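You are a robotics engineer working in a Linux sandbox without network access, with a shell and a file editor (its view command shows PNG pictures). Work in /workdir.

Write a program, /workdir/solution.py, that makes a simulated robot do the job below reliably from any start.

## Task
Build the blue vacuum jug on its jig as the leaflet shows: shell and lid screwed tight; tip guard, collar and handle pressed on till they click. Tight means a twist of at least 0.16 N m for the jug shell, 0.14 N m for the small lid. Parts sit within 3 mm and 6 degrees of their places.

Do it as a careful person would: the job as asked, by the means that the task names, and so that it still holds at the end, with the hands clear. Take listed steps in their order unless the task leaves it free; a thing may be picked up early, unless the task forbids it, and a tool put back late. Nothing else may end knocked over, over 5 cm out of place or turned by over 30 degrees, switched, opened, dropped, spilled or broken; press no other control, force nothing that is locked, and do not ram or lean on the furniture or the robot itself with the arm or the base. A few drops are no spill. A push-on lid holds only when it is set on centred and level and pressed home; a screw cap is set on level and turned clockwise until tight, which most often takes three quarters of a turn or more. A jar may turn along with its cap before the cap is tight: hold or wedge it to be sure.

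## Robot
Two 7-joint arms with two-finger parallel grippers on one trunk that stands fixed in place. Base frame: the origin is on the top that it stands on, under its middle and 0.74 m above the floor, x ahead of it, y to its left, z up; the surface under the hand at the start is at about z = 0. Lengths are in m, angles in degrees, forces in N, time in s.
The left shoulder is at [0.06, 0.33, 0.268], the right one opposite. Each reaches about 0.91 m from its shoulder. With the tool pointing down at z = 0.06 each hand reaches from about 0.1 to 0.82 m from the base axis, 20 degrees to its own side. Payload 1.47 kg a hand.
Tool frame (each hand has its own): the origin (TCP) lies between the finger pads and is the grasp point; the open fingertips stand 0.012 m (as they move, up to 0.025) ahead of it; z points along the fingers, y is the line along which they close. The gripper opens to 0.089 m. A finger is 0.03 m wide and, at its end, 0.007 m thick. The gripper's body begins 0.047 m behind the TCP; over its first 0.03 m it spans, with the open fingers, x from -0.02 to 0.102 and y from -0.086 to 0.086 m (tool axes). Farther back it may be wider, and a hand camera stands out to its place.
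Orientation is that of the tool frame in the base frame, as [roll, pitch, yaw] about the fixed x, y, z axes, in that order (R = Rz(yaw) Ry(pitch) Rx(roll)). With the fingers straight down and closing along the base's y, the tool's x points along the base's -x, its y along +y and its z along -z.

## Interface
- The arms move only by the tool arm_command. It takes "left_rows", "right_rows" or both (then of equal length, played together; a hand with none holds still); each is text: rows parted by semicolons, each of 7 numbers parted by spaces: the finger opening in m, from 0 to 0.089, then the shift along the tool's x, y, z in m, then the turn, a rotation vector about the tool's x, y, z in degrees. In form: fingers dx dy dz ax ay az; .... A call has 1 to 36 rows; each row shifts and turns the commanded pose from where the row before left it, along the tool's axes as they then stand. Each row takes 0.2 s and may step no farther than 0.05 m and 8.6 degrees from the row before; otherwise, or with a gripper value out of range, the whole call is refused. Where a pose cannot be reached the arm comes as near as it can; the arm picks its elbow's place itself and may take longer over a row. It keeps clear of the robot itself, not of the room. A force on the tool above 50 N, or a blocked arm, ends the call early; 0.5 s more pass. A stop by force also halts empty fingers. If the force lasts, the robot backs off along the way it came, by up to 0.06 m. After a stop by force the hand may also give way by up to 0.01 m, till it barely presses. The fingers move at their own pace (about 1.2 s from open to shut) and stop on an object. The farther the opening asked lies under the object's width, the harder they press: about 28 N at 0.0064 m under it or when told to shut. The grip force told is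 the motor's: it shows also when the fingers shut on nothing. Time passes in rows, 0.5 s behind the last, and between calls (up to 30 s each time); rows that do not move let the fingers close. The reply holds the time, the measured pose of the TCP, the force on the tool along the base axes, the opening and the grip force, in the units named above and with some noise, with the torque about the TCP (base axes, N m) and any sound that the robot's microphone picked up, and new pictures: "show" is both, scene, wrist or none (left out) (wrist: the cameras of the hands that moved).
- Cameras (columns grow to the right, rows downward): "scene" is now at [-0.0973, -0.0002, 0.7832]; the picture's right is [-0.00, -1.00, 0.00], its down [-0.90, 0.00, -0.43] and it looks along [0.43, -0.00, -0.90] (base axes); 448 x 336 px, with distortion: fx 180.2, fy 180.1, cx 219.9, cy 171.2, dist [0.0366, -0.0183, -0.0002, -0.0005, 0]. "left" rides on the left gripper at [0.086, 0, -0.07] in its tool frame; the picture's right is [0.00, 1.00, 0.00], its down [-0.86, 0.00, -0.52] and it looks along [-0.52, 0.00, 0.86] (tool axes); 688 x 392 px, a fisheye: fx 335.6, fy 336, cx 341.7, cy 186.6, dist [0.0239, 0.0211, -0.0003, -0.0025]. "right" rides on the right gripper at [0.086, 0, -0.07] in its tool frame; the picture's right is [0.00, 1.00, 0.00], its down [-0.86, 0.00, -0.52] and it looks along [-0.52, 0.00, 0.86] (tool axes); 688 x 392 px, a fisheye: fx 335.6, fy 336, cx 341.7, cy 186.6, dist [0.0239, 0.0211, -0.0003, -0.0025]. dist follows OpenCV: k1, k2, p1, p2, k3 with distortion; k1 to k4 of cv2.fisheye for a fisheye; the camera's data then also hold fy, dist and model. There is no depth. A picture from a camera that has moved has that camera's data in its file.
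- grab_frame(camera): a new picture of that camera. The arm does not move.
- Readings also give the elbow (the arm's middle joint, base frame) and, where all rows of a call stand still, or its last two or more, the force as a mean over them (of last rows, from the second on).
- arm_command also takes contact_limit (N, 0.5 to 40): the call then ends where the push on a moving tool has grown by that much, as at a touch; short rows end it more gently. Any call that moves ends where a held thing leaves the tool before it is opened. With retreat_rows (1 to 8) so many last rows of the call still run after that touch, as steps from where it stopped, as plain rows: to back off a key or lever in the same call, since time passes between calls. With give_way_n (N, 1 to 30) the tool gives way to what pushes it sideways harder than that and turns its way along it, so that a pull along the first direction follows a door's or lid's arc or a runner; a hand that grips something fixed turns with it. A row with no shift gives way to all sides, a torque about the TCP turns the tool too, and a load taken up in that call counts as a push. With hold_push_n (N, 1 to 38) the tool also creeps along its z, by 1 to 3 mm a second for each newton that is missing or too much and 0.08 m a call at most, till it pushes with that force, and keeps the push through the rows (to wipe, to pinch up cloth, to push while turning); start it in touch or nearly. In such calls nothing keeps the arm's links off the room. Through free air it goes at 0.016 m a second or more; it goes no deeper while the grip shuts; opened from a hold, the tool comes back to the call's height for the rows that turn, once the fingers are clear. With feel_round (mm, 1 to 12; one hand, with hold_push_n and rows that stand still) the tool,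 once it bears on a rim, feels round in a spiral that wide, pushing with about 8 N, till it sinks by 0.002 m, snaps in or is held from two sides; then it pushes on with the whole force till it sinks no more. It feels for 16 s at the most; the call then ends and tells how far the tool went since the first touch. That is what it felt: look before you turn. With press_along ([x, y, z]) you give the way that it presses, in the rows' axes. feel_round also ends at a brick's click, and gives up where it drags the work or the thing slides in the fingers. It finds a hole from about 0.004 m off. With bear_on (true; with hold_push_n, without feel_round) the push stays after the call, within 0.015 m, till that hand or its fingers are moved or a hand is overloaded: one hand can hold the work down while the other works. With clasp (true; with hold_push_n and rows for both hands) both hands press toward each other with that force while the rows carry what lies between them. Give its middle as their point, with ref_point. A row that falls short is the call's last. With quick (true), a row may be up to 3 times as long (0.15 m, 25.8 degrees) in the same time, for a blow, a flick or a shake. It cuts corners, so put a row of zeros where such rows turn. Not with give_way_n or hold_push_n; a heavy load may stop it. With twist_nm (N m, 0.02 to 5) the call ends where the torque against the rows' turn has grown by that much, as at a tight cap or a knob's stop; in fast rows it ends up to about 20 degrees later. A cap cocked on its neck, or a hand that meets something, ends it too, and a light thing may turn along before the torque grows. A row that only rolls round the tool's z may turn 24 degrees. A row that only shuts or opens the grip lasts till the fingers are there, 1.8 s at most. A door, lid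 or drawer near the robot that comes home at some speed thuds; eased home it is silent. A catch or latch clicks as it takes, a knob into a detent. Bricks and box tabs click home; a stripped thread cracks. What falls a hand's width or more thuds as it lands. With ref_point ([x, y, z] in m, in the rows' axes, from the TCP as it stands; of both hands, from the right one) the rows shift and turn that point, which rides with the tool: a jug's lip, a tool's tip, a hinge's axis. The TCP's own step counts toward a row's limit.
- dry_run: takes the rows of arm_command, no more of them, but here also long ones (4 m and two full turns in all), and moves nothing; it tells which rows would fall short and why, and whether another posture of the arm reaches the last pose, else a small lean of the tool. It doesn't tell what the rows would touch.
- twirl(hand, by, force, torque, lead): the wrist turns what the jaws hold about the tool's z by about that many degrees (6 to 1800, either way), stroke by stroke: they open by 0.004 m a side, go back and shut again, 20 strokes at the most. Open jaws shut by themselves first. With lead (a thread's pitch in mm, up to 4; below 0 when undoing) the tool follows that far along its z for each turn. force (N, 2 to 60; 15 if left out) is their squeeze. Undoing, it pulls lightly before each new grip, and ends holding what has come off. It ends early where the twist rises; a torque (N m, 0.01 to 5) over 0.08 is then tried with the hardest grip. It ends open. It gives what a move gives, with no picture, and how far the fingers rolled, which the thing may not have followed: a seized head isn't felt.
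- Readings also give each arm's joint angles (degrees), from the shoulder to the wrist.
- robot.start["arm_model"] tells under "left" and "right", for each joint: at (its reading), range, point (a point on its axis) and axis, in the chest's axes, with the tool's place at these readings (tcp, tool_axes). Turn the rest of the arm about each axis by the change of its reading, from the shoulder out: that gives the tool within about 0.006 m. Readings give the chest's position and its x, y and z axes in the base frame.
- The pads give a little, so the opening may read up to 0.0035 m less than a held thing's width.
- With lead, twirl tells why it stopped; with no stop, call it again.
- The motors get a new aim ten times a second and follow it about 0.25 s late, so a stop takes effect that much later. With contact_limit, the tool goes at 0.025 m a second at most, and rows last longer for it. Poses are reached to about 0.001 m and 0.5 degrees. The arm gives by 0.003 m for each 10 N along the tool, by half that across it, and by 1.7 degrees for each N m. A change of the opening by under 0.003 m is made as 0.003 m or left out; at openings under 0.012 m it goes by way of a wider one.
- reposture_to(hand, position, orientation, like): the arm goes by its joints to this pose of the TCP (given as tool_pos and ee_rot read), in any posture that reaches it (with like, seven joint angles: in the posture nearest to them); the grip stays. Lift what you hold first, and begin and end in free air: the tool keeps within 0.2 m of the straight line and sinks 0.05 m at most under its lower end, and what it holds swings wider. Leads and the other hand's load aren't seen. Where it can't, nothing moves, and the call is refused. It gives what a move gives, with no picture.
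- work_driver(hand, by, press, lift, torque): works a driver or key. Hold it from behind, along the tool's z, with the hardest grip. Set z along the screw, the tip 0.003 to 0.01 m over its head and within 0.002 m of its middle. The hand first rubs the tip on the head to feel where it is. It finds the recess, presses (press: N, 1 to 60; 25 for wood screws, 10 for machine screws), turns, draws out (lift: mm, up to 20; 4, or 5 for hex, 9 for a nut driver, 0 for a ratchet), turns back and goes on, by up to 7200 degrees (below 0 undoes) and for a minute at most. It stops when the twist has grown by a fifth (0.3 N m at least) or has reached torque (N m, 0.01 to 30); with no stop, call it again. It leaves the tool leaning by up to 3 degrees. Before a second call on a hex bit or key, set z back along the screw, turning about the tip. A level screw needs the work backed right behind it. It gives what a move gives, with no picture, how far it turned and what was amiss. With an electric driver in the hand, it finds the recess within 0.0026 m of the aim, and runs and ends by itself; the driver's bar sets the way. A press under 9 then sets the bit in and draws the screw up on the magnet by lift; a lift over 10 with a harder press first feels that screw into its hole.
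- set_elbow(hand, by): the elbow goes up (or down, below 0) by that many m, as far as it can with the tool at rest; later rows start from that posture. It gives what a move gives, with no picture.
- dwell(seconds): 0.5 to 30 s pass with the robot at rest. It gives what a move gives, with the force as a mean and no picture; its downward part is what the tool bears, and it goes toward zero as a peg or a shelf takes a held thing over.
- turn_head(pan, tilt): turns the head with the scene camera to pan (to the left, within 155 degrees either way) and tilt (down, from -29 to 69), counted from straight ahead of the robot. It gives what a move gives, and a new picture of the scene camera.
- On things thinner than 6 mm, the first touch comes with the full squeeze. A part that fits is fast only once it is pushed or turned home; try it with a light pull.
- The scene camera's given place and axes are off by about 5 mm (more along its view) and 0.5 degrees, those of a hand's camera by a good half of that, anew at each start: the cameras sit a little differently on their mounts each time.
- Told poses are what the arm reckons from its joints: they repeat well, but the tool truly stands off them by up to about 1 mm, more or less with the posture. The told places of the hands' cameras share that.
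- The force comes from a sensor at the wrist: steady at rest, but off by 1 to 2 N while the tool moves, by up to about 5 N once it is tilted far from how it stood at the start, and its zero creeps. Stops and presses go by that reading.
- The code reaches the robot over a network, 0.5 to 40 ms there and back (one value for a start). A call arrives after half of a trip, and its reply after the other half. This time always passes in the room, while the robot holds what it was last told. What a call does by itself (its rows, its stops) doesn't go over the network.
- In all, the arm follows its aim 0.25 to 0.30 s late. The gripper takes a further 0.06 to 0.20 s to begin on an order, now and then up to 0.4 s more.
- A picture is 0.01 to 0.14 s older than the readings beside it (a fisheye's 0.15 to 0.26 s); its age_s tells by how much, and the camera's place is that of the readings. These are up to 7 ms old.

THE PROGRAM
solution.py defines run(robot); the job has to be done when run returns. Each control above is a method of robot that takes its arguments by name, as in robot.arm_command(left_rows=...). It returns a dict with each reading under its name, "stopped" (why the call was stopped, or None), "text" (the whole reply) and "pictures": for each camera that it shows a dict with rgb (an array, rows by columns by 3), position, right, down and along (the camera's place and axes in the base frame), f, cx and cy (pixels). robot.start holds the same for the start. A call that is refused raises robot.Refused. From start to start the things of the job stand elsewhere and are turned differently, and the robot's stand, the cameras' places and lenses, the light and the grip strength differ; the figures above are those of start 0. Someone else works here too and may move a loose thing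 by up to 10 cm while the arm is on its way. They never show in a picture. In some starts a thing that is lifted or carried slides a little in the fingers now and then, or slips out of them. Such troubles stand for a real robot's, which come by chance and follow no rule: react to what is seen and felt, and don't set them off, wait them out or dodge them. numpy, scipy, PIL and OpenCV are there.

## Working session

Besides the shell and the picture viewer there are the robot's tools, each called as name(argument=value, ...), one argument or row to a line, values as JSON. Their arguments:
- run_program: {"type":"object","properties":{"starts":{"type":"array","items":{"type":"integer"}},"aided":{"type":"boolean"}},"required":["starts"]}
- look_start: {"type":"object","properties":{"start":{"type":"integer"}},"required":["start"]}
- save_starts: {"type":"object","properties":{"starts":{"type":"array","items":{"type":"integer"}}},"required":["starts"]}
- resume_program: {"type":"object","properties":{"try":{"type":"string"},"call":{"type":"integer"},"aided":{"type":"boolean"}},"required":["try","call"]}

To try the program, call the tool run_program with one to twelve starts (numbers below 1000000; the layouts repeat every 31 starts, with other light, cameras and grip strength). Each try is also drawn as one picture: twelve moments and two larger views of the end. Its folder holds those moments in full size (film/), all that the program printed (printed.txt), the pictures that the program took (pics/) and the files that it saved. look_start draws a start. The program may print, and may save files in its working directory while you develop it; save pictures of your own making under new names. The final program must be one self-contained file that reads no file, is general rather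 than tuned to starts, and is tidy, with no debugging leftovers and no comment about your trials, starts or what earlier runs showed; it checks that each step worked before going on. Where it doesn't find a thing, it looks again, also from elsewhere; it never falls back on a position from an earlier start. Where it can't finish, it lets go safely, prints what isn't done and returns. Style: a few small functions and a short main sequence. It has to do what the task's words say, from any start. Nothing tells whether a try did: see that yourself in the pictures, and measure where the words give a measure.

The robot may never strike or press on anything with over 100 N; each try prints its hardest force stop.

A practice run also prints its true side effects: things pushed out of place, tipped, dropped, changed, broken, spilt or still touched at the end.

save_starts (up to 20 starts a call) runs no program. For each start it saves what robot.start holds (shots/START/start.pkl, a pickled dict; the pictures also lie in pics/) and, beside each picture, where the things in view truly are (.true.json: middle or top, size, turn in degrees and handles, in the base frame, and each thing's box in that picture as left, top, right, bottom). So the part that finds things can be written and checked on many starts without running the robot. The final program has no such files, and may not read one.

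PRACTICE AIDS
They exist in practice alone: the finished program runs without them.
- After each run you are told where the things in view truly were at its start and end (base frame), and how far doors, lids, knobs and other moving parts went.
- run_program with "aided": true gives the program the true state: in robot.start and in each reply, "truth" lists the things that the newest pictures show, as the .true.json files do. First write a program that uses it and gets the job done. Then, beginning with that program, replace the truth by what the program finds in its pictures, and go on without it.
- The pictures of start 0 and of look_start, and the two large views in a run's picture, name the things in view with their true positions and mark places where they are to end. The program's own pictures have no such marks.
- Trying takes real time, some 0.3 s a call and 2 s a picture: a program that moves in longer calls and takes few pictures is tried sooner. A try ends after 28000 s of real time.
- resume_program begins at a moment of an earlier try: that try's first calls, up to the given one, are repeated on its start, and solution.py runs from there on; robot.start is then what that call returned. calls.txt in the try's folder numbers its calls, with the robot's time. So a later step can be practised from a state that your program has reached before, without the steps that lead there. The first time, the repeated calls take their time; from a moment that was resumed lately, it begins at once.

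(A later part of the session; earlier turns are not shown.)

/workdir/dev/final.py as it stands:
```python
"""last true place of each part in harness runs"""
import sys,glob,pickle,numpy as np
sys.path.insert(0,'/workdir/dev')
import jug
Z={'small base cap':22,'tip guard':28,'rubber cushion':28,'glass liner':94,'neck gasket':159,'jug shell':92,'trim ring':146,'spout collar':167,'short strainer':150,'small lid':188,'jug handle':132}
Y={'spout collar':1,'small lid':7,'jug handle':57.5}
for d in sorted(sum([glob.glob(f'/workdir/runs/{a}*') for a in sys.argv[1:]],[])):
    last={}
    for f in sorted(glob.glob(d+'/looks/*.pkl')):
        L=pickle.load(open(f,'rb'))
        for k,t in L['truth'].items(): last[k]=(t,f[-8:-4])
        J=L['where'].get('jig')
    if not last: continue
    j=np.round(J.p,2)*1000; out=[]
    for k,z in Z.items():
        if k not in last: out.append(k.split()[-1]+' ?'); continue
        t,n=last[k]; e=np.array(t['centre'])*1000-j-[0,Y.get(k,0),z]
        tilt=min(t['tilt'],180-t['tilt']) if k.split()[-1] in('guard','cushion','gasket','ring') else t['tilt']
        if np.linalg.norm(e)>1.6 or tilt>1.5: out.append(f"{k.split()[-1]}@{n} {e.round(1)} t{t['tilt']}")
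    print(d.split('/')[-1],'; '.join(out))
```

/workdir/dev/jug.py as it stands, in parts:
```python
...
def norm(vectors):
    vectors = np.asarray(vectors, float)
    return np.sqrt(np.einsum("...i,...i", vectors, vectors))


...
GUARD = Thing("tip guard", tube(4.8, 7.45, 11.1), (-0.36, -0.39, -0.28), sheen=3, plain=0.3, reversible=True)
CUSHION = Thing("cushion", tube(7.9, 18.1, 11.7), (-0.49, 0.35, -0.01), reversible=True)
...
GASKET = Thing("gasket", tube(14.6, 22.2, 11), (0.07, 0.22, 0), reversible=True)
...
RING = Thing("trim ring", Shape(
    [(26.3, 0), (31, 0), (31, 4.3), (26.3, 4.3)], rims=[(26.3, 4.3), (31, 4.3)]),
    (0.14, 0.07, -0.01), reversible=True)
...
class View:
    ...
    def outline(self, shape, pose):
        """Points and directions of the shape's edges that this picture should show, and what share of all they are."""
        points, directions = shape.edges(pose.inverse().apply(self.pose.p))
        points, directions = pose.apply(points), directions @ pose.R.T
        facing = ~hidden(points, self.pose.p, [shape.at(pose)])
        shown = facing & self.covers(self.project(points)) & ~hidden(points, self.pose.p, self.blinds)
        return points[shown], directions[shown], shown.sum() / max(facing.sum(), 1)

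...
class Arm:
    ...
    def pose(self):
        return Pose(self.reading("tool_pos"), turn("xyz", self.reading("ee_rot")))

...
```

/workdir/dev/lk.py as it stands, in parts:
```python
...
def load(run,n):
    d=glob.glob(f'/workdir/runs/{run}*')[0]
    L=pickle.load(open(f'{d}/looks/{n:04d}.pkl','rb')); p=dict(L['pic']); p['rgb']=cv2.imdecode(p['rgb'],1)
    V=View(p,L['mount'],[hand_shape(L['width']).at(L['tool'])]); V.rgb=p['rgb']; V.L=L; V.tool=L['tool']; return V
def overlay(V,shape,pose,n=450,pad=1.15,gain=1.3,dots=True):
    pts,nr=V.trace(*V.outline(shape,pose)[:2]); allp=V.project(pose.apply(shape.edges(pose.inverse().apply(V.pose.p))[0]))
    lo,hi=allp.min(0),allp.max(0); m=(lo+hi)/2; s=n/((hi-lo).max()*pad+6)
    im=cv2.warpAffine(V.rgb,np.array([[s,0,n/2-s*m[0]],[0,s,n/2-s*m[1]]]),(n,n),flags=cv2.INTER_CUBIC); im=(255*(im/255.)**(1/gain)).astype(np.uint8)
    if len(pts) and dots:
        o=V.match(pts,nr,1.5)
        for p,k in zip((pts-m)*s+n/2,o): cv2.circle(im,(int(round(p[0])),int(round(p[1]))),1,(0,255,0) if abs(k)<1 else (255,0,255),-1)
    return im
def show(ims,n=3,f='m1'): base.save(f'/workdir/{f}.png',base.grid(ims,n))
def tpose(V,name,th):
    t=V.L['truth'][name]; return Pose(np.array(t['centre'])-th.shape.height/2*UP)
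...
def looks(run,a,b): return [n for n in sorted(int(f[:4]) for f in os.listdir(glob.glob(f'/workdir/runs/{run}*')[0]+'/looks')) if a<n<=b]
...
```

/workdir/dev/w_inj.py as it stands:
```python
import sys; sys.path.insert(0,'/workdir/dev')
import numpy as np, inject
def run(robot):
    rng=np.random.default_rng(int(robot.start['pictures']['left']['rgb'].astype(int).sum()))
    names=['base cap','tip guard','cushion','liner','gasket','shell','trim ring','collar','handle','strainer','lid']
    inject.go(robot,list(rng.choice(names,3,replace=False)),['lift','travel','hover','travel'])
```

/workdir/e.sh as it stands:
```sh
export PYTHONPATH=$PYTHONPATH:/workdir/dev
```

run_program(
  starts=[220,221,222,223,224,225,226,227,228,229],
  aided=true,
)

```text
start 220: the program ran to its end; ended at 1855 s after 1157 calls; force stops 0; side effects: none; picture: runs/064_start220/film.png
truly, at the start (base frame, m): small base cap middle [0.08, 0.223, 0.01], turned -84.0 degrees; rubber cushion middle [0.197, 0.48, 0.006], turned -112.0 degrees; glass liner middle [0.167, 0.405, 0.068], turned 179.0 degrees; neck gasket middle [0.282, 0.255, 0.006], turned 69.0 degrees; trim ring middle [0.137, 0.004, 0.002], turned 45.0 degrees; short strainer middle [0.288, -0.186, 0.021], turned -115.0 degrees; tip guard middle [0.383, 0.201, 0.006], turned 60.0 degrees; jug shell middle [0.342, 0.116, 0.045], turned 12.0 degrees; spout collar middle [0.266, -0.031, 0.018], turned 14.0 degrees; jug handle middle [0.365, -0.151, 0.064], turned 90.0 degrees; small lid middle [0.379, -0.291, 0.016], turned 162.0 degrees; leaflet middle [0.534, 0.132, 0.133], turned -90.0 degrees
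truly, at the end (base frame, m): small base cap middle [0.23, 0.11, 0.022], turned -35.0 degrees; glass liner middle [0.229, 0.111, 0.094], turned 17.0 degrees; neck gasket middle [0.23, 0.11, 0.159], turned 39.0 degrees; trim ring middle [0.23, 0.11, 0.146], turned 105.0 degrees; short strainer middle [0.256, -0.065, 0.017], turned -176.0 degrees; jug shell middle [0.23, 0.11, 0.092], turned -116.0 degrees; spout collar middle [0.23, 0.111, 0.167], turned -88.0 degrees; jug handle middle [0.284, -0.26, 0.008], turned 104.0 degrees; small lid middle [0.379, -0.292, 0.016], turned 162.0 degrees; leaflet middle [0.534, 0.132, 0.133], turned -90.0 degrees
moving the cushion to a free place
cushion: injected lift
moving the cushion to a free place
moving the shell to a free place
moving the base cap to a free place
liner: injected travel
moving the liner to a free place
liner: it is not seen in its place
shell: injected hover
shell: it stays 5 mm too high
handle: there is no way to the jig
handle: the right hand did not get there (stopped in row 4 (right hand): the held thing left the tool; the commanded pose is now the measured one)
drawing the handle into the open
handle: the right hand did not get there (it fell short)
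drawing the handle into the open
handle: the right hand did not get there (it fell short)
drawing the handle into the open
drawing the handle into the open
handle: no arm can reach it
handle: no arm can reach it
handle: no arm can reach it
FAILED handle
giving up: dev
not done: handle, strainer, lid

start 221: the program ran to its end; ended at 814 s after 424 calls; force stops 0; side effects: none; picture: runs/064_start221/film.png
truly, at the start (base frame, m): small base cap middle [0.131, 0.078, 0.01], turned 16.0 degrees; rubber cushion middle [0.587, 0.367, 0.006], turned -42.0 degrees; glass liner middle [0.281, 0.297, 0.068], turned -161.0 degrees; neck gasket middle [0.33, 0.384, 0.006], turned -86.0 degrees; trim ring middle [0.346, -0.421, 0.002], turned -159.0 degrees; short strainer middle [0.351, -0.102, 0.021], turned 91.0 degrees; tip guard middle [0.162, 0.239, 0.006], turned 0.0 degrees; jug shell middle [0.363, 0.152, 0.068], turned -79.0 degrees; spout collar middle [0.384, 0.001, 0.018], turned 55.0 degrees; jug handle middle [0.415, -0.251, 0.064], turned 90.0 degrees; small lid middle [0.26, -0.114, 0.016], turned -123.0 degrees; leaflet middle [0.551, 0.098, 0.133], turned -91.0 degrees
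truly, at the end (base frame, m): small base cap middle [0.28, 0.01, 0.022], turned 26.0 degrees; rubber cushion middle [0.481, 0.471, 0.006], turned -102.0 degrees; glass liner middle [0.311, 0.239, 0.033], turned -5.0 degrees; neck gasket middle [0.33, 0.384, 0.006], turned -86.0 degrees; trim ring middle [0.346, -0.421, 0.002], turned -159.0 degrees; short strainer middle [0.351, -0.102, 0.021], turned 91.0 degrees; tip guard middle [0.041, 0.236, 0.006], turned -51.0 degrees; jug shell middle [0.363, 0.152, 0.068], turned -79.0 degrees; spout collar middle [0.384, 0.001, 0.018], turned 55.0 degrees; jug handle middle [0.415, -0.251, 0.064], turned 90.0 degrees; small lid middle [0.26, -0.114, 0.016], turned -123.0 degrees; leaflet middle [0.551, 0.098, 0.133], turned -91.0 degrees
moving the tip guard to a free place
tip guard: injected travel
moving the cushion to a free place
tip guard: no arm can reach it
tip guard: no arm can reach it
tip guard: no arm can reach it
FAILED tip guard
giving up: dev
not done: tip guard, cushion, liner, gasket, shell, trim ring, collar, handle, strainer, lid

start 222: the program ran to its end; ended at 1407 s after 829 calls; force stops 0; side effects: none; picture: runs/064_start222/film.png
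truly, at the start (base frame, m): small base cap middle [0.271, 0.355, 0.01], turned 90.0 degrees; rubber cushion middle [0.179, 0.428, 0.006], turned 152.0 degrees; glass liner middle [0.333, 0.591, 0.068], turned -101.0 degrees; neck gasket middle [0.106, 0.45, 0.006], turned -148.0 degrees; trim ring middle [0.318, -0.178, 0.002], turned 105.0 degrees; short strainer middle [0.15, -0.013, 0.021], turned 127.0 degrees; tip guard middle [0.265, 0.471, 0.006], turned 167.0 degrees; jug shell middle [0.405, 0.274, 0.043], turned 68.0 degrees; spout collar middle [0.411, 0.069, 0.018], turned 97.0 degrees; jug handle middle [0.415, -0.051, 0.064], turned 90.0 degrees; small lid middle [0.324, -0.057, 0.016], turned -3.0 degrees; leaflet middle [0.584, 0.21, 0.133], turned -90.0 degrees
truly, at the end (base frame, m): small base cap middle [0.28, 0.21, 0.022], turned 25.0 degrees; glass liner middle [0.279, 0.211, 0.094], turned -166.0 degrees; neck gasket middle [0.28, 0.21, 0.159], turned 175.0 degrees; trim ring middle [0.28, 0.21, 0.146], turned 135.0 degrees; short strainer middle [0.15, -0.013, 0.021], turned 127.0 degrees; jug shell middle [0.28, 0.21, 0.092], turned -31.0 degrees; spout collar middle [0.411, 0.069, 0.018], turned 97.0 degrees; jug handle middle [0.415, -0.051, 0.064], turned 90.0 degrees; small lid middle [0.324, -0.057, 0.016], turned -3.0 degrees; leaflet middle [0.584, 0.21, 0.133], turned -90.0 degrees
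moving the cushion to a free place
moving the gasket to a free place
moving the shell to a free place
moving the base cap to a free place
moving the shell to a free place
shell: the right hand did not get there (stopped in row 4 (right hand): the held thing left the tool; the commanded pose is now the measured one)
moving the shell to a free place
gasket: injected hover
trim ring: injected hover
trim ring: no arm can reach it
trim ring: no arm can reach it
trim ring: no arm can reach it
FAILED trim ring
giving up: dev
not done: trim ring, collar, handle, strainer, lid

start 223: the program ran to its end; ended at 1143 s after 705 calls; force stops 1, the hardest at 50 N; side effects: none; picture: runs/064_start223/film.png
truly, at the start (base frame, m): small base cap middle [0.357, 0.224, 0.01], turned 176.0 degrees; rubber cushion middle [0.122, 0.202, 0.006], turned -57.0 degrees; glass liner middle [0.216, 0.276, 0.068], turned -113.0 degrees; neck gasket middle [0.178, 0.408, 0.006], turned -147.0 degrees; trim ring middle [0.095, -0.074, 0.002], turned -51.0 degrees; short strainer middle [0.101, 0.064, 0.021], turned 77.0 degrees; tip guard middle [0.395, 0.09, 0.006], turned -21.0 degrees; jug shell middle [0.467, 0.409, 0.043], turned 111.0 degrees; spout collar middle [0.254, -0.131, 0.018], turned -135.0 degrees; jug handle middle [0.365, -0.201, 0.064], turned 90.0 degrees; small lid middle [0.138, -0.183, 0.016], turned -53.0 degrees; leaflet middle [0.534, 0.06, 0.133], turned -90.0 degrees
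truly, at the end (base frame, m): small base cap middle [0.23, 0.06, 0.022], turned -154.0 degrees; trim ring middle [0.23, 0.06, 0.146], turned 5.0 degrees; jug shell middle [0.23, 0.06, 0.092], turned 117.0 degrees; spout collar middle [0.23, 0.061, 0.167], turned -90.0 degrees; jug handle middle [0.23, 0.118, 0.132], turned -90.0 degrees; small lid middle [0.23, 0.067, 0.188], turned -89.0 degrees
moving the cushion to a free place
moving the shell to a free place
base cap: injected lift
trim ring: injected lift
handle: injected hover
the jug is built

start 224: the program ran to its end; ended at 1177 s after 730 calls; force stops 0; side effects: none; picture: runs/064_start224/film.png
truly, at the start (base frame, m): small base cap middle [0.404, 0.291, 0.01], turned -161.0 degrees; rubber cushion middle [0.159, 0.312, 0.006], turned -138.0 degrees; glass liner middle [0.473, 0.459, 0.068], turned -152.0 degrees; neck gasket middle [0.181, 0.435, 0.006], turned 108.0 degrees; trim ring middle [0.503, -0.206, 0.002], turned 125.0 degrees; short strainer middle [0.169, -0.111, 0.021], turned 168.0 degrees; tip guard middle [0.296, 0.434, 0.006], turned 91.0 degrees; jug shell middle [0.411, 0.127, 0.043], turned 37.0 degrees; spout collar middle [0.342, -0.039, 0.018], turned 5.0 degrees; jug handle middle [0.415, -0.151, 0.064], turned 90.0 degrees; small lid middle [0.257, -0.297, 0.016], turned -172.0 degrees; leaflet middle [0.584, 0.11, 0.133], turned -90.0 degrees
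truly, at the end (base frame, m): small base cap middle [0.28, 0.11, 0.022], turned 150.0 degrees; rubber cushion middle [0.28, 0.109, 0.028], turned -59.0 degrees; glass liner middle [0.28, 0.11, 0.094], turned 149.0 degrees; neck gasket middle [0.232, 0.392, 0.006], turned 47.0 degrees; trim ring middle [0.503, -0.206, 0.002], turned 125.0 degrees; short strainer middle [0.169, -0.111, 0.021], turned 168.0 degrees; jug shell middle [0.34, 0.549, 0.068], turned 79.0 degrees; spout collar middle [0.342, -0.039, 0.018], turned 5.0 degrees; jug handle middle [0.415, -0.151, 0.064], turned 90.0 degrees; small lid middle [0.327, -0.311, 0.016], turned 180.0 degrees; leaflet middle [0.584, 0.11, 0.133], turned -90.0 degrees
moving the cushion to a free place
cushion: the fingers stand at 33.2 mm, not at 34.8
moving the shell to a free place
shell: the left hand did not get there (stopped in row 4 (left hand): the held thing left the tool; the commanded pose is now the measured one)
moving the shell to a free place
moving the lid to a free place
base cap: the left hand did not get there (stopped (left hand): the held thing left the tool; the commanded pose is now the measured one)
liner: injected hover
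gasket: injected travel
gasket: the fingers stand at 3.2 mm, not at 8.0
gasket: the fingers stand at 3.2 mm, not at 8.0
gasket: the fingers stand at 3.6 mm, not at 8.0
gasket: the fingers stand at 4.1 mm, not at 8.0
gasket: the fingers stand at 4.1 mm, not at 8.0
gasket: the fingers stand at 4.1 mm, not at 8.0
FAILED gasket
giving up: dev
not done: gasket, shell, trim ring, collar, handle, strainer, lid

start 225: the program ran to its end; ended at 255 s after 143 calls; force stops 0; side effects: none; picture: runs/064_start225/film.png
truly, at the start (base frame, m): small base cap middle [0.369, -0.106, 0.01], turned 72.0 degrees; rubber cushion middle [0.162, 0.303, 0.006], turned -57.0 degrees; glass liner middle [0.485, 0.311, 0.068], turned -117.0 degrees; neck gasket middle [0.402, 0.184, 0.006], turned -55.0 degrees; trim ring middle [0.245, -0.168, 0.002], turned -58.0 degrees; short strainer middle [0.189, -0.011, 0.021], turned 99.0 degrees; tip guard middle [0.323, 0.163, 0.006], turned -1.0 degrees; jug shell middle [0.204, 0.224, 0.043], turned 94.0 degrees; spout collar middle [0.273, -0.297, 0.018], turned -71.0 degrees; jug handle middle [0.415, -0.251, 0.064], turned 90.0 degrees; small lid middle [0.496, -0.39, 0.016], turned 126.0 degrees; leaflet middle [0.566, 0.015, 0.133], turned -89.0 degrees
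truly, at the end (base frame, m): small base cap middle [0.369, -0.106, 0.01], turned 72.0 degrees; rubber cushion middle [0.161, 0.303, 0.006], turned -57.0 degrees; glass liner middle [0.485, 0.311, 0.068], turned -117.0 degrees; neck gasket middle [0.402, 0.184, 0.006], turned -55.0 degrees; trim ring middle [0.245, -0.168, 0.002], turned -58.0 degrees; short strainer middle [0.189, -0.011, 0.021], turned 99.0 degrees; tip guard middle [0.323, 0.163, 0.006], turned -1.0 degrees; jug shell middle [0.221, 0.19, 0.068], turned -167.0 degrees; spout collar middle [0.273, -0.297, 0.018], turned -71.0 degrees; jug handle middle [0.415, -0.251, 0.064], turned 90.0 degrees; small lid middle [0.496, -0.39, 0.016], turned 126.0 degrees
moving the shell to a free place
moving the cushion to a free place
cushion: the left hand did not get there (it fell short)
cushion: the left hand did not get there (it fell short)
cushion: the left hand did not get there (it fell short)
FAILED base cap
giving up: dev
the hands are not clear: the left hand did not get there (it fell short)
not done: base cap, tip guard, cushion, liner, gasket, shell, trim ring, collar, handle, strainer, lid

start 226: the program ran to its end; ended at 1734 s after 1100 calls; force stops 0; side effects: none; picture: runs/064_start226/film.png
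truly, at the start (base frame, m): small base cap middle [0.102, 0.198, 0.01], turned 130.0 degrees; rubber cushion middle [0.223, 0.258, 0.006], turned -60.0 degrees; glass liner middle [0.569, 0.309, 0.068], turned 79.0 degrees; neck gasket middle [0.219, 0.163, 0.006], turned -162.0 degrees; trim ring middle [0.427, -0.102, 0.002], turned -85.0 degrees; short strainer middle [0.154, -0.038, 0.021], turned -137.0 degrees; tip guard middle [0.169, 0.023, 0.006], turned -11.0 degrees; jug shell middle [0.354, 0.103, 0.043], turned -143.0 degrees; spout collar middle [0.21, -0.403, 0.018], turned 124.0 degrees; jug handle middle [0.415, -0.251, 0.064], turned 90.0 degrees; small lid middle [0.193, -0.187, 0.016], turned 77.0 degrees; leaflet middle [0.585, -0.013, 0.133], turned -90.0 degrees
truly, at the end (base frame, m): small base cap middle [0.28, 0.01, 0.022], turned 145.0 degrees; trim ring middle [0.279, 0.01, 0.146], turned -114.0 degrees; jug shell middle [0.28, 0.01, 0.092], turned 88.0 degrees; spout collar middle [0.28, 0.011, 0.167], turned -90.0 degrees; jug handle middle [0.28, 0.068, 0.132], turned -90.0 degrees; small lid middle [0.28, 0.017, 0.188], turned -91.0 degrees
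moving the shell to a free place
moving the collar to a free place
moving the base cap to a free place
tip guard: the right hand did not get there (stopped in row 5 (right hand): the held thing left the tool; the commanded pose is now the measured one)
liner: it is not where it was
liner: injected lift
drawing the liner into the open
drawing the liner into the open
liner: it is not seen in its place
collar: injected travel
moving the collar to a free place
moving the collar to a free place
strainer: injected hover
the jug is built

start 227: the program ran to its end; ended at 916 s after 565 calls; force stops 0; side effects: none; picture: runs/064_start227/film.png
truly, at the start (base frame, m): small base cap middle [0.238, 0.295, 0.01], turned 16.0 degrees; rubber cushion middle [0.393, 0.15, 0.006], turned 26.0 degrees; glass liner middle [0.372, 0.257, 0.068], turned -63.0 degrees; neck gasket middle [0.5, 0.351, 0.006], turned -120.0 degrees; trim ring middle [0.321, -0.223, 0.002], turned 0.0 degrees; short strainer middle [0.067, -0.079, 0.021], turned -146.0 degrees; tip guard middle [0.379, 0.051, 0.006], turned -2.0 degrees; jug shell middle [0.244, 0.475, 0.043], turned 68.0 degrees; spout collar middle [0.375, -0.051, 0.018], turned -170.0 degrees; jug handle middle [0.415, -0.201, 0.064], turned 90.0 degrees; small lid middle [0.256, -0.118, 0.016], turned 135.0 degrees; leaflet middle [0.58, 0.054, 0.133], turned -91.0 degrees
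truly, at the end (base frame, m): 
moving the shell to a free place
moving the strainer to a free place
base cap: injected travel
base cap: the right arm finds no way to its rest
tip guard: injected travel
moving the tip guard to a free place
the tip guard is fast, though the picture does not show it quite in its place
gasket: the left hand did not get there (stopped (left hand): the held thing left the tool; the commanded pose is now the measured one)
gasket: the fingers stand at 3.6 mm, not at 8.0
gasket: the fingers stand at 3.6 mm, not at 8.0
gasket: the fingers stand at 3.6 mm, not at 8.0
FAILED gasket
giving up: dev
not done: gasket, shell, trim ring, collar, handle, strainer, lid

start 228: the program ran to its end; ended at 1252 s after 781 calls; force stops 0; side effects: none; picture: runs/064_start228/film.png
truly, at the start (base frame, m): small base cap middle [0.073, 0.159, 0.01], turned 158.0 degrees; rubber cushion middle [0.235, 0.263, 0.006], turned 147.0 degrees; glass liner middle [0.245, 0.494, 0.068], turned -90.0 degrees; neck gasket middle [0.276, 0.163, 0.006], turned -11.0 degrees; trim ring middle [0.323, -0.208, 0.002], turned -167.0 degrees; short strainer middle [0.417, -0.112, 0.021], turned -41.0 degrees; tip guard middle [0.135, -0.05, 0.006], turned 96.0 degrees; jug shell middle [0.419, 0.103, 0.043], turned 5.0 degrees; spout collar middle [0.224, -0.32, 0.018], turned -86.0 degrees; jug handle middle [0.415, -0.251, 0.064], turned 90.0 degrees; small lid middle [0.407, -0.384, 0.016], turned -35.0 degrees; leaflet middle [0.581, -0.052, 0.133], turned -88.0 degrees
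truly, at the end (base frame, m): small base cap middle [0.378, 0.15, 0.01], turned 162.0 degrees; glass liner middle [0.379, 0.149, 0.082], turned -168.0 degrees; neck gasket middle [0.379, 0.149, 0.147], turned -29.0 degrees; trim ring middle [0.323, -0.208, 0.002], turned -167.0 degrees; short strainer middle [0.417, -0.112, 0.021], turned -41.0 degrees; jug shell middle [0.378, 0.15, 0.085], turned 35.0 degrees; spout collar middle [0.179, -0.151, 0.018], turned -86.0 degrees; jug handle middle [0.415, -0.251, 0.064], turned 90.0 degrees; small lid middle [0.407, -0.384, 0.016], turned -35.0 degrees
moving the shell to a free place
moving the collar to a free place
base cap: there is no way to it
moving the base cap to a free place
tip guard: injected travel
shell: injected hover
shell: it stays 5 mm too high
shell: it stays 5 mm too high
shell: it stays 5 mm too high
FAILED shell
giving up: dev
not done: shell, trim ring, collar, handle, strainer, lid

start 229: the program ran to its end; ended at 1175 s after 719 calls; force stops 0; side effects: none; picture: runs/064_start229/film.png
truly, at the start (base frame, m): small base cap middle [0.104, 0.165, 0.01], turned -27.0 degrees; rubber cushion middle [0.294, 0.458, 0.006], turned -148.0 degrees; glass liner middle [0.416, 0.199, 0.068], turned -130.0 degrees; neck gasket middle [0.196, 0.376, 0.006], turned -170.0 degrees; trim ring middle [0.284, 0.0, 0.002], turned -46.0 degrees; short strainer middle [0.252, -0.15, 0.021], turned 88.0 degrees; tip guard middle [0.235, 0.541, 0.006], turned -62.0 degrees; jug shell middle [0.417, 0.339, 0.043], turned -31.0 degrees; spout collar middle [0.388, 0.056, 0.018], turned 176.0 degrees; jug handle middle [0.415, -0.101, 0.064], turned 90.0 degrees; small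 lid middle [0.408, -0.199, 0.016], turned -133.0 degrees; leaflet middle [0.584, 0.16, 0.133], turned -90.0 degrees
truly, at the end (base frame, m): small base cap middle [0.28, 0.16, 0.022], turned -35.0 degrees; trim ring middle [0.28, 0.16, 0.146], turned -46.0 degrees; short strainer middle [0.279, 0.161, 0.15], turned 119.0 degrees; jug shell middle [0.28, 0.16, 0.092], turned 61.0 degrees; spout collar middle [0.28, 0.161, 0.167], turned -91.0 degrees; jug handle middle [0.281, 0.218, 0.132], turned -91.0 degrees; small lid middle [0.28, 0.167, 0.188], turned -92.0 degrees; leaflet middle [0.584, 0.16, 0.133], turned -90.0 degrees
moving the shell to a free place
base cap: there is no way to it
base cap: there is no way to it
moving the base cap to a free place
base cap: injected travel
tip guard: injected travel
liner: injected lift
liner: it is not seen in its place
the jug is built
```

```bash
cd /workdir; cat dev/lg.sh dev/lc.sh
sh dev/lc.sh 064_start225 112 143 250
```

```text
#!/bin/sh
# usage: lg.sh run [from-step-pattern]  -> non-call lines of the log
f=$(ls -d /workdir/runs/$1*|head -1)/log.txt
grep -v "^ *[0-9]* *[0-9]*s  *\. " $f | grep -v "s find \|^    \|^  File\|calibrate" | cut -c1-${2:-200}
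#!/bin/sh
# usage: lc.sh run from to  -> compact log between call numbers
f=$(ls -d /workdir/runs/$1*|head -1)/log.txt
awk -v a=$2 -v b=$3 '$1+0>=a && $1+0<=b && $2 ~ /s$/' $f | sed -E "s/ +[0-9]+s +\. / /; s/'//g; s/contact_limit/cl/; s/hold_push_n/hp/; s/give_way_n/gw/; s/\{show: wrist\}/LOOK/; s/, /,/g; s/stopped in row [0-9]+ \([a-z]+ hand\): //; s/the force on the tool changed.*/TOUCH/; s/; the commanded.*//; s/q7 /q/; s/ +/ /g" | cut -c1-${4:-190}
112 rep r 1 214.6 [0.2799,0.1268,0.2175] [-179.8,-71.3,79.7] q7.8 F [0.2,-1.9,-0.2] M [0.14,0.03,0.03] w 0.06 0.1 
113 rep r 1 216.7 [0.4068,0.0769,0.2189] [164.8,-57.9,75.7] q5.4 F [0.6,-1.7,-0.3] M [0.17,0.05,0.13] w 0.06 0.0 
114 rep r 1 217.9 [0.501,-0.0249,0.2357] [162.3,-45.7,59.0] q1.1 F [0.5,-1.1,-0.9] M [0.16,-0.02,0.09] w 0.06 0.0 
115 rep r 1 219.2 [0.536,-0.1479,0.2626] [163.6,-34.4,40.7] q1.8 F [-0.1,0.0,-0.1] M [0.02,-0.02,-0.03] w 0.06 0.0 
116 rep r 1 220.4 [0.5087,-0.2596,0.2915] [167.5,-23.1,23.1] q-1.6 F [0.0,0.0,-0.7] M [0.0,-0.02,-0.02] w 0.06 0.1 
117 rep r 1 222.5 [0.4336,-0.3323,0.3237] [173.2,-11.7,9.3] q-4.1 F [-0.1,0.1,-0.1] M [-0.02,0.01,-0.02] w 0.06 0.1 
118 rep r 1 223.7 [0.3302,-0.3595,0.36] [-180.0,-0.4,0.1] q-6.1 F [-0.3,0.3,0.0] M [-0.04,-0.04,-0.02] w 0.06 0.1 
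118 385s PRINT moving the cushion to a free place
118 385s take cushion left lean 35 rest 0 0 cost 1.2 [ 6. -17. 0. 163. 4. 70. 4.]
119 arm l 2 227.6 [0.3296,0.3599,0.3597] [180.0,-0.1,0.0] q-6.1 F [0.5,-0.8,0.2] M [0.11,0.08,-0.01] w 0.0481 0.0 
120 rep l 1 229.1 [0.201,0.3016,0.0805] [-179.8,35.1,0.2] q3.7 F [0.6,-1.4,0.2] M [0.17,0.06,-0.11] w 0.0477 0.1 
121 arm l 1 LOOK 229.8 [0.2011,0.3017,0.0807] [-179.8,35.0,0.2] q3.7 F [0.6,-1.3,0.2] M [0.15,0.06,-0.1] w 0.0481 0.0 
121 389s close_look cushion [0.49,0.85] [162. 302.6 0. ] t0.0 y0.0 | err [-0. -0.4 -0.1] truth t0 y-57.0
122 arm l 1 230.7 [0.1987,0.3026,0.0765] [-179.9,35.0,0.2] q3.5 F [0.6,-1.3,0.0] M [0.15,0.07,-0.1] w 0.0477 0.1 
123 arm l 6 {cl: 8} 233.4 [0.1682,0.3024,0.034] [-179.8,35.0,0.2] q3.2 F [0.9,-1.3,-0.1] M [0.15,0.12,-0.12] w 0.0481 0.0 
124 arm l 1 234.1 [0.1664,0.303,0.0316] [-179.8,35.0,0.2] q3.1 F [0.8,-1.2,0.0] M [0.15,0.09,-0.1] w 0.0481 0.1 
125 arm l 1 LOOK 234.9 [0.1667,0.303,0.0317] [-179.8,35.0,0.2] q3.1 F [0.7,-1.1,0.2] M [0.13,0.07,-0.09] w 0.0481 0.0 
125 394s close_look cushion [0.36,0.71] [161.3 302.7 0. ] t0.0 y0.0 | err [-0.7 -0.3 -0.1] truth t0 y-57.0
126 arm l 1 235.7 [0.1666,0.303,0.0316] [-179.8,35.0,0.2] q3.1 F [0.8,-1.2,0.0] M [0.14,0.1,-0.1] w 0.0481 0.1 
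127 arm l 2 237.1 [0.1666,0.303,0.0317] [-179.9,35.0,0.2] q3.1 F [0.6,-1.0,0.4] M [0.12,0.1,-0.09] w 0.0348 3.8 
128 arm l 1 LOOK 237.9 [0.1666,0.303,0.0317] [-179.9,35.0,0.2] q3.1 F [0.6,-1.3,0.5] M [0.15,0.1,-0.11] w 0.0348 5.2 
129 arm l 4 239.1 [0.1661,0.3029,0.0384] [-179.8,35.0,0.2] q3.2 F [0.7,-1.4,-0.3] M [0.17,0.1,-0.13] w 0.0348 4.7 
130 dwe l 1 {seconds: 0.5} 240.1 [0.1662,0.3029,0.0384] [-179.8,35.0,0.2] q3.2 F [0.6,-1.6,-0.3] M [0.19,0.09,-0.14] w 0.0348 4.6 
130 400s restage TROUBLE the left hand did not get there (it fell short) [0.36,0.71]
130 400s PRINT cushion: the left hand did not get there (it fell short)
131 arm l 4 240.9 [0.1662,0.3028,0.0384] [-179.8,35.0,0.2] q3.2 F [0.5,-1.4,-0.3] M [0.18,0.08,-0.12] w 0.0348 3.9 
132 dwe l 1 {seconds: 0.5} 241.9 [0.1662,0.3029,0.0384] [-179.8,35.0,0.2] q3.2 F [0.4,-1.4,-0.1] M [0.17,0.06,-0.12] w 0.0348 4.3 
132 402s PRINT cushion: the left hand did not get there (it fell short)
133 arm l 4 242.7 [0.1662,0.3028,0.0384] [-179.8,35.0,0.2] q3.2 F [0.8,-1.4,-0.3] M [0.17,0.11,-0.12] w 0.0348 4.1 
134 dwe l 1 {seconds: 0.5} 243.7 [0.1662,0.3029,0.0384] [-179.8,35.0,0.2] q3.2 F [0.6,-1.2,-0.4] M [0.15,0.1,-0.11] w 0.0348 4.4 
134 405s PRINT cushion: the left hand did not get there (it fell short)
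134 405s FAILED base cap dev abort
134 405s PRINT giving up: dev
135 arm l 4 244.5 [0.1662,0.3029,0.0384] [-179.8,35.0,0.2] q3.2 F [0.6,-1.4,-0.2] M [0.17,0.08,-0.12] w 0.0348 4.8 
136 dwe l 1 {seconds: 0.5} 245.5 [0.1662,0.3029,0.0384] [-179.8,35.0,0.2] q3.2 F [0.6,-1.5,-0.3] M [0.19,0.09,-0.14] w 0.0348 4.1 
136 407s PRINT the hands are not clear: the left hand did not get there (it fell short)
137 arm l 1 {cl: 4} 246.4 [0.1663,0.3029,0.032] [-179.8,35.0,0.2] q3.1 F [0.9,-1.7,0.0] M [0.19,0.09,-0.13] w 0.0348 4.4 
138 arm l 2 247.8 [0.166,0.3029,0.0318] [-179.8,35.0,0.2] q3.1 F [0.7,-1.5,0.0] M [0.18,0.09,-0.12] w 0.0435 0.0 
139 arm l 3 248.9 [0.1727,0.3029,0.0407] [-179.8,35.0,0.2] q3.2 F [0.6,-1.3,-0.1] M [0.14,0.08,-0.11] w 0.0435 0.0 
140 arm l 3 250.2 [0.1988,0.3033,0.0785] [-179.9,35.0,0.2] q3.5 F [0.3,-1.4,-0.3] M [0.16,0.06,-0.1] w 0.0435 0.0 
141 arm l 3 251.4 [0.2052,0.3029,0.0873] [-179.8,35.0,0.2] q3.6 F [0.7,-1.6,0.0] M [0.18,0.09,-0.14] w 0.0435 0.1 
142 arm l 3 252.6 [0.2314,0.3029,0.1255] [-179.9,34.9,0.2] q3.7 F [0.5,-1.2,-0.3] M [0.14,0.09,-0.11] w 0.0435 0.1 
143 rep l 1 254.7 [0.3299,0.36,0.3594] [179.8,0.0,0.0] q-6.2 F [0.2,-0.7,0.2] M [0.11,0.03,0.0] w 0.0435 0.1 
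143 415s PRINT not done: base cap,tip guard,cushion,liner,gasket,shell,trim ring,collar,handle,strainer,lid
143 415s END
```

```bash
cd /workdir && sh dev/lg.sh 064_start224 210 | awk '/STEP gasket/{p=1} p' | head -50; echo; sh dev/lg.sh 064_start227 210 | awk '/STEP gasket/{p=1} p' | head -24
```

```text
413  925s === STEP gasket
413  926s take gasket left lean 20 rest 0 0 cost 0.7 [-44. -28.   0. 167.   6.  61.  12.]
417  932s close_look gasket [0.2, 0.88] [181.4 434.7   0. ] t0.0 y0.0 | err [ 0.4 -0.3 -0.5] truth t0 y108.0
421  935s close_look gasket [0.61, 0.67] [181.2 434.9   0. ] t0.0 y0.0 | err [ 0.2 -0.1 -0.5] truth t0 y108.0
429  947s DROP gasket travel [0.176 0.442 0.131] 0.052
429  947s PRINT gasket: injected travel
449  977s scan gasket at [0.18 0.44 0.02] h0.16 [0.6, 0.58, 0.56, 0.56] [251.  395.3  13.1] t175.5 y170.0 | err [ 0.1 -0.1  1.6] truth t180 y24.0
463 1002s scan gasket at [0.25 0.39 0.  ] h0.015 [0.6, 0.59, 0.58, 0.58] [250.9 395.1  12.2] t178.6 y177.7 | err [0.1 0.1 0.7] truth t180 y24.0
466 1007s recover gasket [251.1 395.1   0. ] t0.0 y173.1
466 1009s take gasket right lean 20 rest 0 0 cost 0.7 [ 54.  51.  30.  77. -40.  42.  34.]
471 1016s close_look gasket [0.53, 0.53] [251.  394.9   0. ] t0.0 y173.1 | err [-0.  -0.1 -0.5] truth t180 y24.0
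475 1020s close_look gasket [0.47, 0.57] [250.6 394.8   0. ] t0.0 y173.1 | err [-0.4 -0.2 -0.5] truth t180 y24.0
477 1023s PRINT gasket: the fingers stand at 3.2 mm, not at 8.0
497 1051s scan gasket at [0.25 0.39 0.02] h0.16 [0.6, 0.58, 0.54, 0.54] [247.7 395.3  12.5] t177.1 y21.7 | err [-0.4  0.1  1. ] truth t180 y28.0
511 1074s scan gasket at [0.25 0.4  0.  ] h0.015 [0.61, 0.6, 0.6, 0.6] [247.7 395.3  11.7] t179.0 y16.7 | err [-0.4  0.2  0.2] truth t180 y28.0
514 1078s recover gasket [247.6 395.2   0. ] t0.0 y69.9
514 1080s take gasket right lean 20 rest 0 0 cost 0.7 [ 53.  51.  30.  78. -37.  40.  25.]
519 1086s close_look gasket [0.56, 0.53] [247.4 395.    0. ] t0.0 y69.9 | err [-0.6 -0.  -0.5] truth t180 y28.0
524 1091s close_look gasket [0.32, 0.55] [246.9 395.1   0. ] t0.0 y69.9 | err [-1.1  0.1 -0.5] truth t180 y28.0
526 1094s PRINT gasket: the fingers stand at 3.2 mm, not at 8.0
545 1121s scan gasket at [0.25 0.4  0.02] h0.16 [0.59, 0.57, 0.56, 0.51] [243.7 394.3  12.4] t176.5 y-5.3 | err [-0.5 -0.   0.9] truth t180 y34.0
559 1141s scan gasket at [0.24 0.39 0.  ] h0.015 [0.62, 0.61, 0.61, 0.59] [243.7 394.4  12.1] t177.0 y6.1 | err [-0.5  0.1  0.6] truth t180 y34.0
562 1145s recover gasket [243.5 394.1   0. ] t0.0 y50.6
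562 1147s take gasket right lean 20 rest 0 0 cost 0.7 [ 54.  50.  30.  78. -37.  40.  24.]
568 1154s close_look gasket [0.5, 0.56] [243.  393.9   0. ] t0.0 y50.6 | err [-1.  -0.1 -0.5] truth t180 y34.0
572 1159s close_look gasket [0.4, 0.65] [242.7 393.7   0. ] t0.0 y50.6 | err [-1.3 -0.3 -0.5] truth t180 y34.0
574 1161s PRINT gasket: the fingers stand at 3.6 mm, not at 8.0
594 1189s scan gasket at [0.24 0.39 0.02] h0.16 [0.61, 0.58, 0.0, 0.0] [239.9 393.4   0.8] t1.7 y-61.9 | err [-0.  -0.5  0.3] truth t180 y38.0
608 1210s scan gasket at [0.24 0.39 0.  ] h0.015 [0.57, 0.57, 0.57, 0.57] [240.2 393.7  11.4] t178.4 y-101.6 | err [ 0.1 -0.4 -0.1] truth t180 y38.0
611 1214s recover gasket [240.1 393.6   0. ] t0.0 y45.3
611 1216s take gasket right lean 20 rest 0 0 cost 0.7 [ 53.  50.  30.  79. -34.  39.  18.]
616 1222s close_look gasket [0.52, 0.54] [239.9 393.1   0. ] t0.0 y45.3 | err [-0.1 -0.9 -0.5] truth t180 y38.0
620 1226s close_look gasket [0.56, 0.59] [239.8 393.3   0. ] t0.0 y45.3 | err [-0.2 -0.7 -0.5] truth t180 y38.0
623 1228s PRINT gasket: the fingers stand at 4.1 mm, not at 8.0
644 1254s scan gasket at [0.24 0.39 0.02] h0.16 [0.59, 0.58, 0.5, 0.42] [237.9 392.5  12.5] t176.7 y-91.5 | err [-0.4  0.3  1.1] truth t180 y44.0
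658 1277s scan gasket at [0.24 0.39 0.  ] h0.015 [0.59, 0.58, 0.57, 0.57] [237.5 392.4  11.8] t179.0 y4.5 | err [-0.4  0.3  0.3] truth t180 y44.0
661 1282s recover gasket [237.6 392.3   0. ] t0.0 y137.1
661 1283s take gasket right lean 20 rest 0 0 cost 0.7 [ 53.  50.  30.  79. -33.  38.  16.]
666 1290s close_look gasket [0.49, 0.53] [237.1 392.3   0. ] t0.0 y137.1 | err [-0.9  0.3 -0.5] truth t180 y44.0
670 1294s close_look gasket [0.29, 0.55] [237.  391.8   0. ] t0.0 y137.1 | err [-1.  -0.2 -0.5] truth t180 y44.0
672 1296s PRINT gasket: the fingers stand at 4.1 mm, not at 8.0
692 1322s scan gasket at [0.24 0.39 0.02] h0.16 [0.61, 0.6, 0.57, 0.53] [235.2 392.8  12.6] t176.7 y-145.4 | err [ 0.  -0.4  1.1] truth t180 y44.0
706 1347s scan gasket at [0.24 0.39 0.  ] h0.015 [0.61, 0.61, 0.61, 0.6] [235.2 392.9  12.3] t177.0 y-148.4 | err [-0.  -0.3  0.8] truth t180 y44.0
709 1353s recover gasket [235.  392.7   0. ] t0.0 y50.9
709 1355s take gasket right lean 20 rest 0 0 cost 0.7 [ 53.  50.  30.  79. -31.  38.  10.]
714 1362s close_look gasket [0.55, 0.55] [234.7 392.4   0. ] t0.0 y50.9 | err [-0.3 -0.6 -0.5] truth t180 y44.0
718 1366s close_look gasket [0.43, 0.56] [234.6 392.    0. ] t0.0 y50.9 | err [-0.4 -1.  -0.5] truth t180 y44.0
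721 1369s PRINT gasket: the fingers stand at 4.1 mm, not at 8.0
721 1369s FAILED gasket dev abort
721 1369s PRINT giving up: dev

416  927s === STEP gasket
416  932s take gasket left lean 20 rest 0 0 cost 0.7 [ -6.  23.   0. 108.   1.  69.   3.]
420  939s close_look gasket [0.71, 0.95] [500.  351.5   0. ] t0.0 y0.0 | err [ 0.   0.5 -0.5] truth t0 y-120.0
424  943s close_look gasket [0.74, 0.77] [499.7 351.4   0. ] t0.0 y0.0 | err [-0.3  0.4 -0.5] truth t0 y-120.0
431  954s PRINT gasket: the left hand did not get there (stopped (left hand): the held thing left the tool; the commanded pose is now the measured one)
448  978s scan gasket at [0.43 0.35 0.02] h0.16 [0.46, 0.36, 0.25, 0.0] [546.2 484.3  12.4] t177.0 y48.2 
461 1001s scan gasket at [0.55 0.48 0.  ] h0.015 [0.58, 0.58, 0.57, 0.57] [545.5 484.5  11.7] t179.8 y130.0 
463 1005s recover gasket [545.5 484.5   0. ] t0.0 y-32.3
463 1010s take gasket left lean 20 rest 0 0 cost 0.7 [-19.  36.   0.  87.  -1.  76.  -1.]
467 1016s close_look gasket [0.64, 0.69] [545.2 484.4   0. ] t0.0 y-32.3 
472 1021s close_look gasket [0.33, 0.4] [545.2 484.4   0. ] t0.0 y-32.3 
475 1024s PRINT gasket: the fingers stand at 3.6 mm, not at 8.0
493 1050s scan gasket at [0.55 0.48 0.02] h0.16 [0.59, 0.57, 0.52, 0.34] [547.7 482.5  12.1] t177.7 y95.4 | err [0.5 0.3 0.7] truth t180 y141.0
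506 1070s scan gasket at [0.55 0.48 0.  ] h0.015 [0.6, 0.59, 0.59, 0.59] [547.4 482.3  12. ] t179.6 y92.3 | err [0.4 0.4 0.5] truth t180 y141.0
508 1074s recover gasket [547.4 482.4   0. ] t0.0 y-41.3
508 1076s take gasket left lean 20 rest 0 0 cost 0.7 [-16.  37.   0.  87.   1.  76.   2.]
512 1083s close_look gasket [0.47, 0.66] [546.9 482.4   0. ] t0.0 y-41.3 | err [-0.1  0.4 -0.5] truth t180 y141.0
516 1087s close_look gasket [0.23, 0.4] [546.9 482.4   0. ] t0.0 y-41.3 | err [-0.1  0.4 -0.5] truth t180 y141.0
518 1090s PRINT gasket: the fingers stand at 3.6 mm, not at 8.0
535 1113s scan gasket at [0.55 0.48 0.02] h0.16 [0.57, 0.5, 0.0, 0.0] [546.8 485.4  12.3] t178.2 y174.7 | err [0.8 0.3 0.9] truth t180 y141.0
548 1133s scan gasket at [0.55 0.49 0.  ] h0.015 [0.59, 0.59, 0.59, 0.58] [546.7 485.2  11.4] t179.4 y175.3 | err [ 0.6  0.3 -0.1] truth t180 y141.0
550 1137s recover gasket [546.6 485.3   0. ] t0.0 y-81.1
550 1139s take gasket left lean 20 rest 0 0 cost 0.7 [-20.  36.   0.  87.  -0.  76.  -1.]
554 1145s close_look gasket [0.44, 0.7] [546.  484.7   0. ] t0.0 y-81.1 | err [-0.  -0.3 -0.5] truth t180 y141.0
```

```bash
cd /workdir && . ./e.sh && cat dev/lk.py | head -60; python - <<'E'
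import glob,pickle,sys
sys.path.insert(0,'dev'); import jug
from collections import defaultdict
D=defaultdict(list)
for d in sorted(glob.glob('runs/0[5-6]*')):
    for f in sorted(glob.glob(d+'/looks/*.pkl')):
        try: L=pickle.load(open(f,'rb'))
        except Exception as e: continue
        for k,t in L['truth'].items():
            if t.get('tilt',0)>150 and 'liner' not in k and 'shell' not in k: D[k,d[5:]].append(f[-8:-4])
for k,v in D.items(): print(k,v[:3],v[-3:],len(v))
E
```

```text
"""view the looks saved by the harness"""
import sys,pickle,glob,os
sys.path.insert(0,'/workdir/dev')
import jug
from jug import *
import base
np.set_printoptions(precision=4,suppress=True,linewidth=170)
ALL={t.name:t for t in [*SEARCH_ORDER,HANDLE]}
def load(run,n):
    d=glob.glob(f'/workdir/runs/{run}*')[0]
    L=pickle.load(open(f'{d}/looks/{n:04d}.pkl','rb')); p=dict(L['pic']); p['rgb']=cv2.imdecode(p['rgb'],1)
    V=View(p,L['mount'],[hand_shape(L['width']).at(L['tool'])]); V.rgb=p['rgb']; V.L=L; V.tool=L['tool']; return V
def overlay(V,shape,pose,n=450,pad=1.15,gain=1.3,dots=True):
    pts,nr=V.trace(*V.outline(shape,pose)[:2]); allp=V.project(pose.apply(shape.edges(pose.inverse().apply(V.pose.p))[0]))
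    lo,hi=allp.min(0),allp.max(0); m=(lo+hi)/2; s=n/((hi-lo).max()*pad+6)
    im=cv2.warpAffine(V.rgb,np.array([[s,0,n/2-s*m[0]],[0,s,n/2-s*m[1]]]),(n,n),flags=cv2.INTER_CUBIC); im=(255*(im/255.)**(1/gain)).astype(np.uint8)
    if len(pts) and dots:
        o=V.match(pts,nr,1.5)
        for p,k in zip((pts-m)*s+n/2,o): cv2.circle(im,(int(round(p[0])),int(round(p[1]))),1,(0,255,0) if abs(k)<1 else (255,0,255),-1)
    return im
def show(ims,n=3,f='m1'): base.save(f'/workdir/{f}.png',base.grid(ims,n))
def tpose(V,name,th):
    t=V.L['truth'][name]; return Pose(np.array(t['centre'])-th.shape.height/2*UP)
def masked(run,n):
    V=load(run,n); W={ALL[k]:v for k,v in V.L['where'].items()}; built=[ALL[k] for k in V.L.get('built',[])]
    class A:
        width=V.L['width']; pose=V.tool
        def look(s,b): V.blinds+=b; return V
    c=Cell.__new__(Cell); c.where=W; c.built=built
    c.arms=[type('X',(),dict(shoulder=np.array([0.06,s,0.268]))) for s in (.33,-.33)]
    return c.masked_look(A()),c
def looks(run,a,b): return [n for n in sorted(int(f[:4]) for f in os.listdir(glob.glob(f'/workdir/runs/{run}*')[0]+'/looks')) if a<n<=b]
def full(V,shape=None,pose=None,s=0.6):
    im=(V.rgb*(0.45+0.55*V.free[...,None])).astype(np.uint8).copy()
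    if shape is not None:
        pts,nr=V.trace(*V.outline(shape,pose)[:2])
        if len(pts):
            for p,k in zip(pts,V.match(pts,nr,1.5)): cv2.circle(im,(int(round(p[0])),int(round(p[1]))),0,(0,255,0) if abs(k)<1 else (255,0,255),-1)
    return cv2.resize(im,None,fx=s,fy=s,interpolation=cv2.INTER_AREA)
('trim ring', '056_start111') ['0463', '0470', '0478'] ['0683', '0689', '0694'] 33
('spout collar', '059_start133') ['0202', '0206', '0209'] ['0251', '0255', '0258'] 6
('tip guard', '059_start145') ['0154', '0157', '0159'] ['0467', '0472', '0478'] 52
('small base cap', '061_start133') ['0226', '0229', '0231'] ['0309', '0312', '0318'] 27
('rubber cushion', '064_start220') ['0119', '0122', '0125'] ['0624', '0628', '0631'] 51
('neck gasket', '064_start224') ['0439', '0443', '0446'] ['0706', '0714', '0718'] 60
('spout collar', '064_start226') ['0838'] ['0838'] 1
('neck gasket', '064_start227') ['0485', '0488', '0490'] ['0548', '0554', '0558'] 20
```

```bash
cd /workdir && . ./e.sh && python - <<'E'
from lk import *
ims=[]
def add(run,n,name,th):
    V=load(run,n); ims.append(overlay(V,th.shape,tpose(V,name,th),n=300,pad=1.4,dots=False,gain=1.5)); print(run,n,V.L['truth'][name]['tilt'])
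for n in (417,421,453,471): 
    try: add('064_start224',n if os.path.exists(f'runs/064_start224/looks/{n:04d}.pkl') else looks('064_start224',n,n+6)[0],'neck gasket',GASKET)
    except Exception as e: print(e)
print(looks('064_start220',90,175))
import re
for run,name,th in (('064_start220','rubber cushion',CUSHION),('059_start145','tip guard',GUARD),('056_start111','trim ring',RING)):
    c=[]
    for n in looks(run,0,2000):
        V=load(run,n); t=V.L['truth'].get(name)
        if t and t['centre'][2]<0.012 and not V.L['load']:
            p=tpose(V,name,th)
            if V.outline(th.shape,p)[2]>0.95: c.append((t['tilt']>90,norm(V.pose.p-p.p),n))
    for fl in (False,True):
        for x in sorted(k for k in c if k[0]==fl)[:(2 if th is not RING else 0)]: add(run,x[2],name,th)
show(ims,4)
E
```

```text
064_start224 417 0
064_start224 421 0
064_start224 455 180
064_start224 471 180
[93, 98, 102, 105, 119, 122, 125, 128, 134, 138, 140, 143, 149, 153, 156, 161, 173]
064_start220 102 0
064_start220 98 0
064_start220 153 180
064_start220 149 180
059_start145 138 0
059_start145 134 0
059_start145 154 180
059_start145 162 180
```

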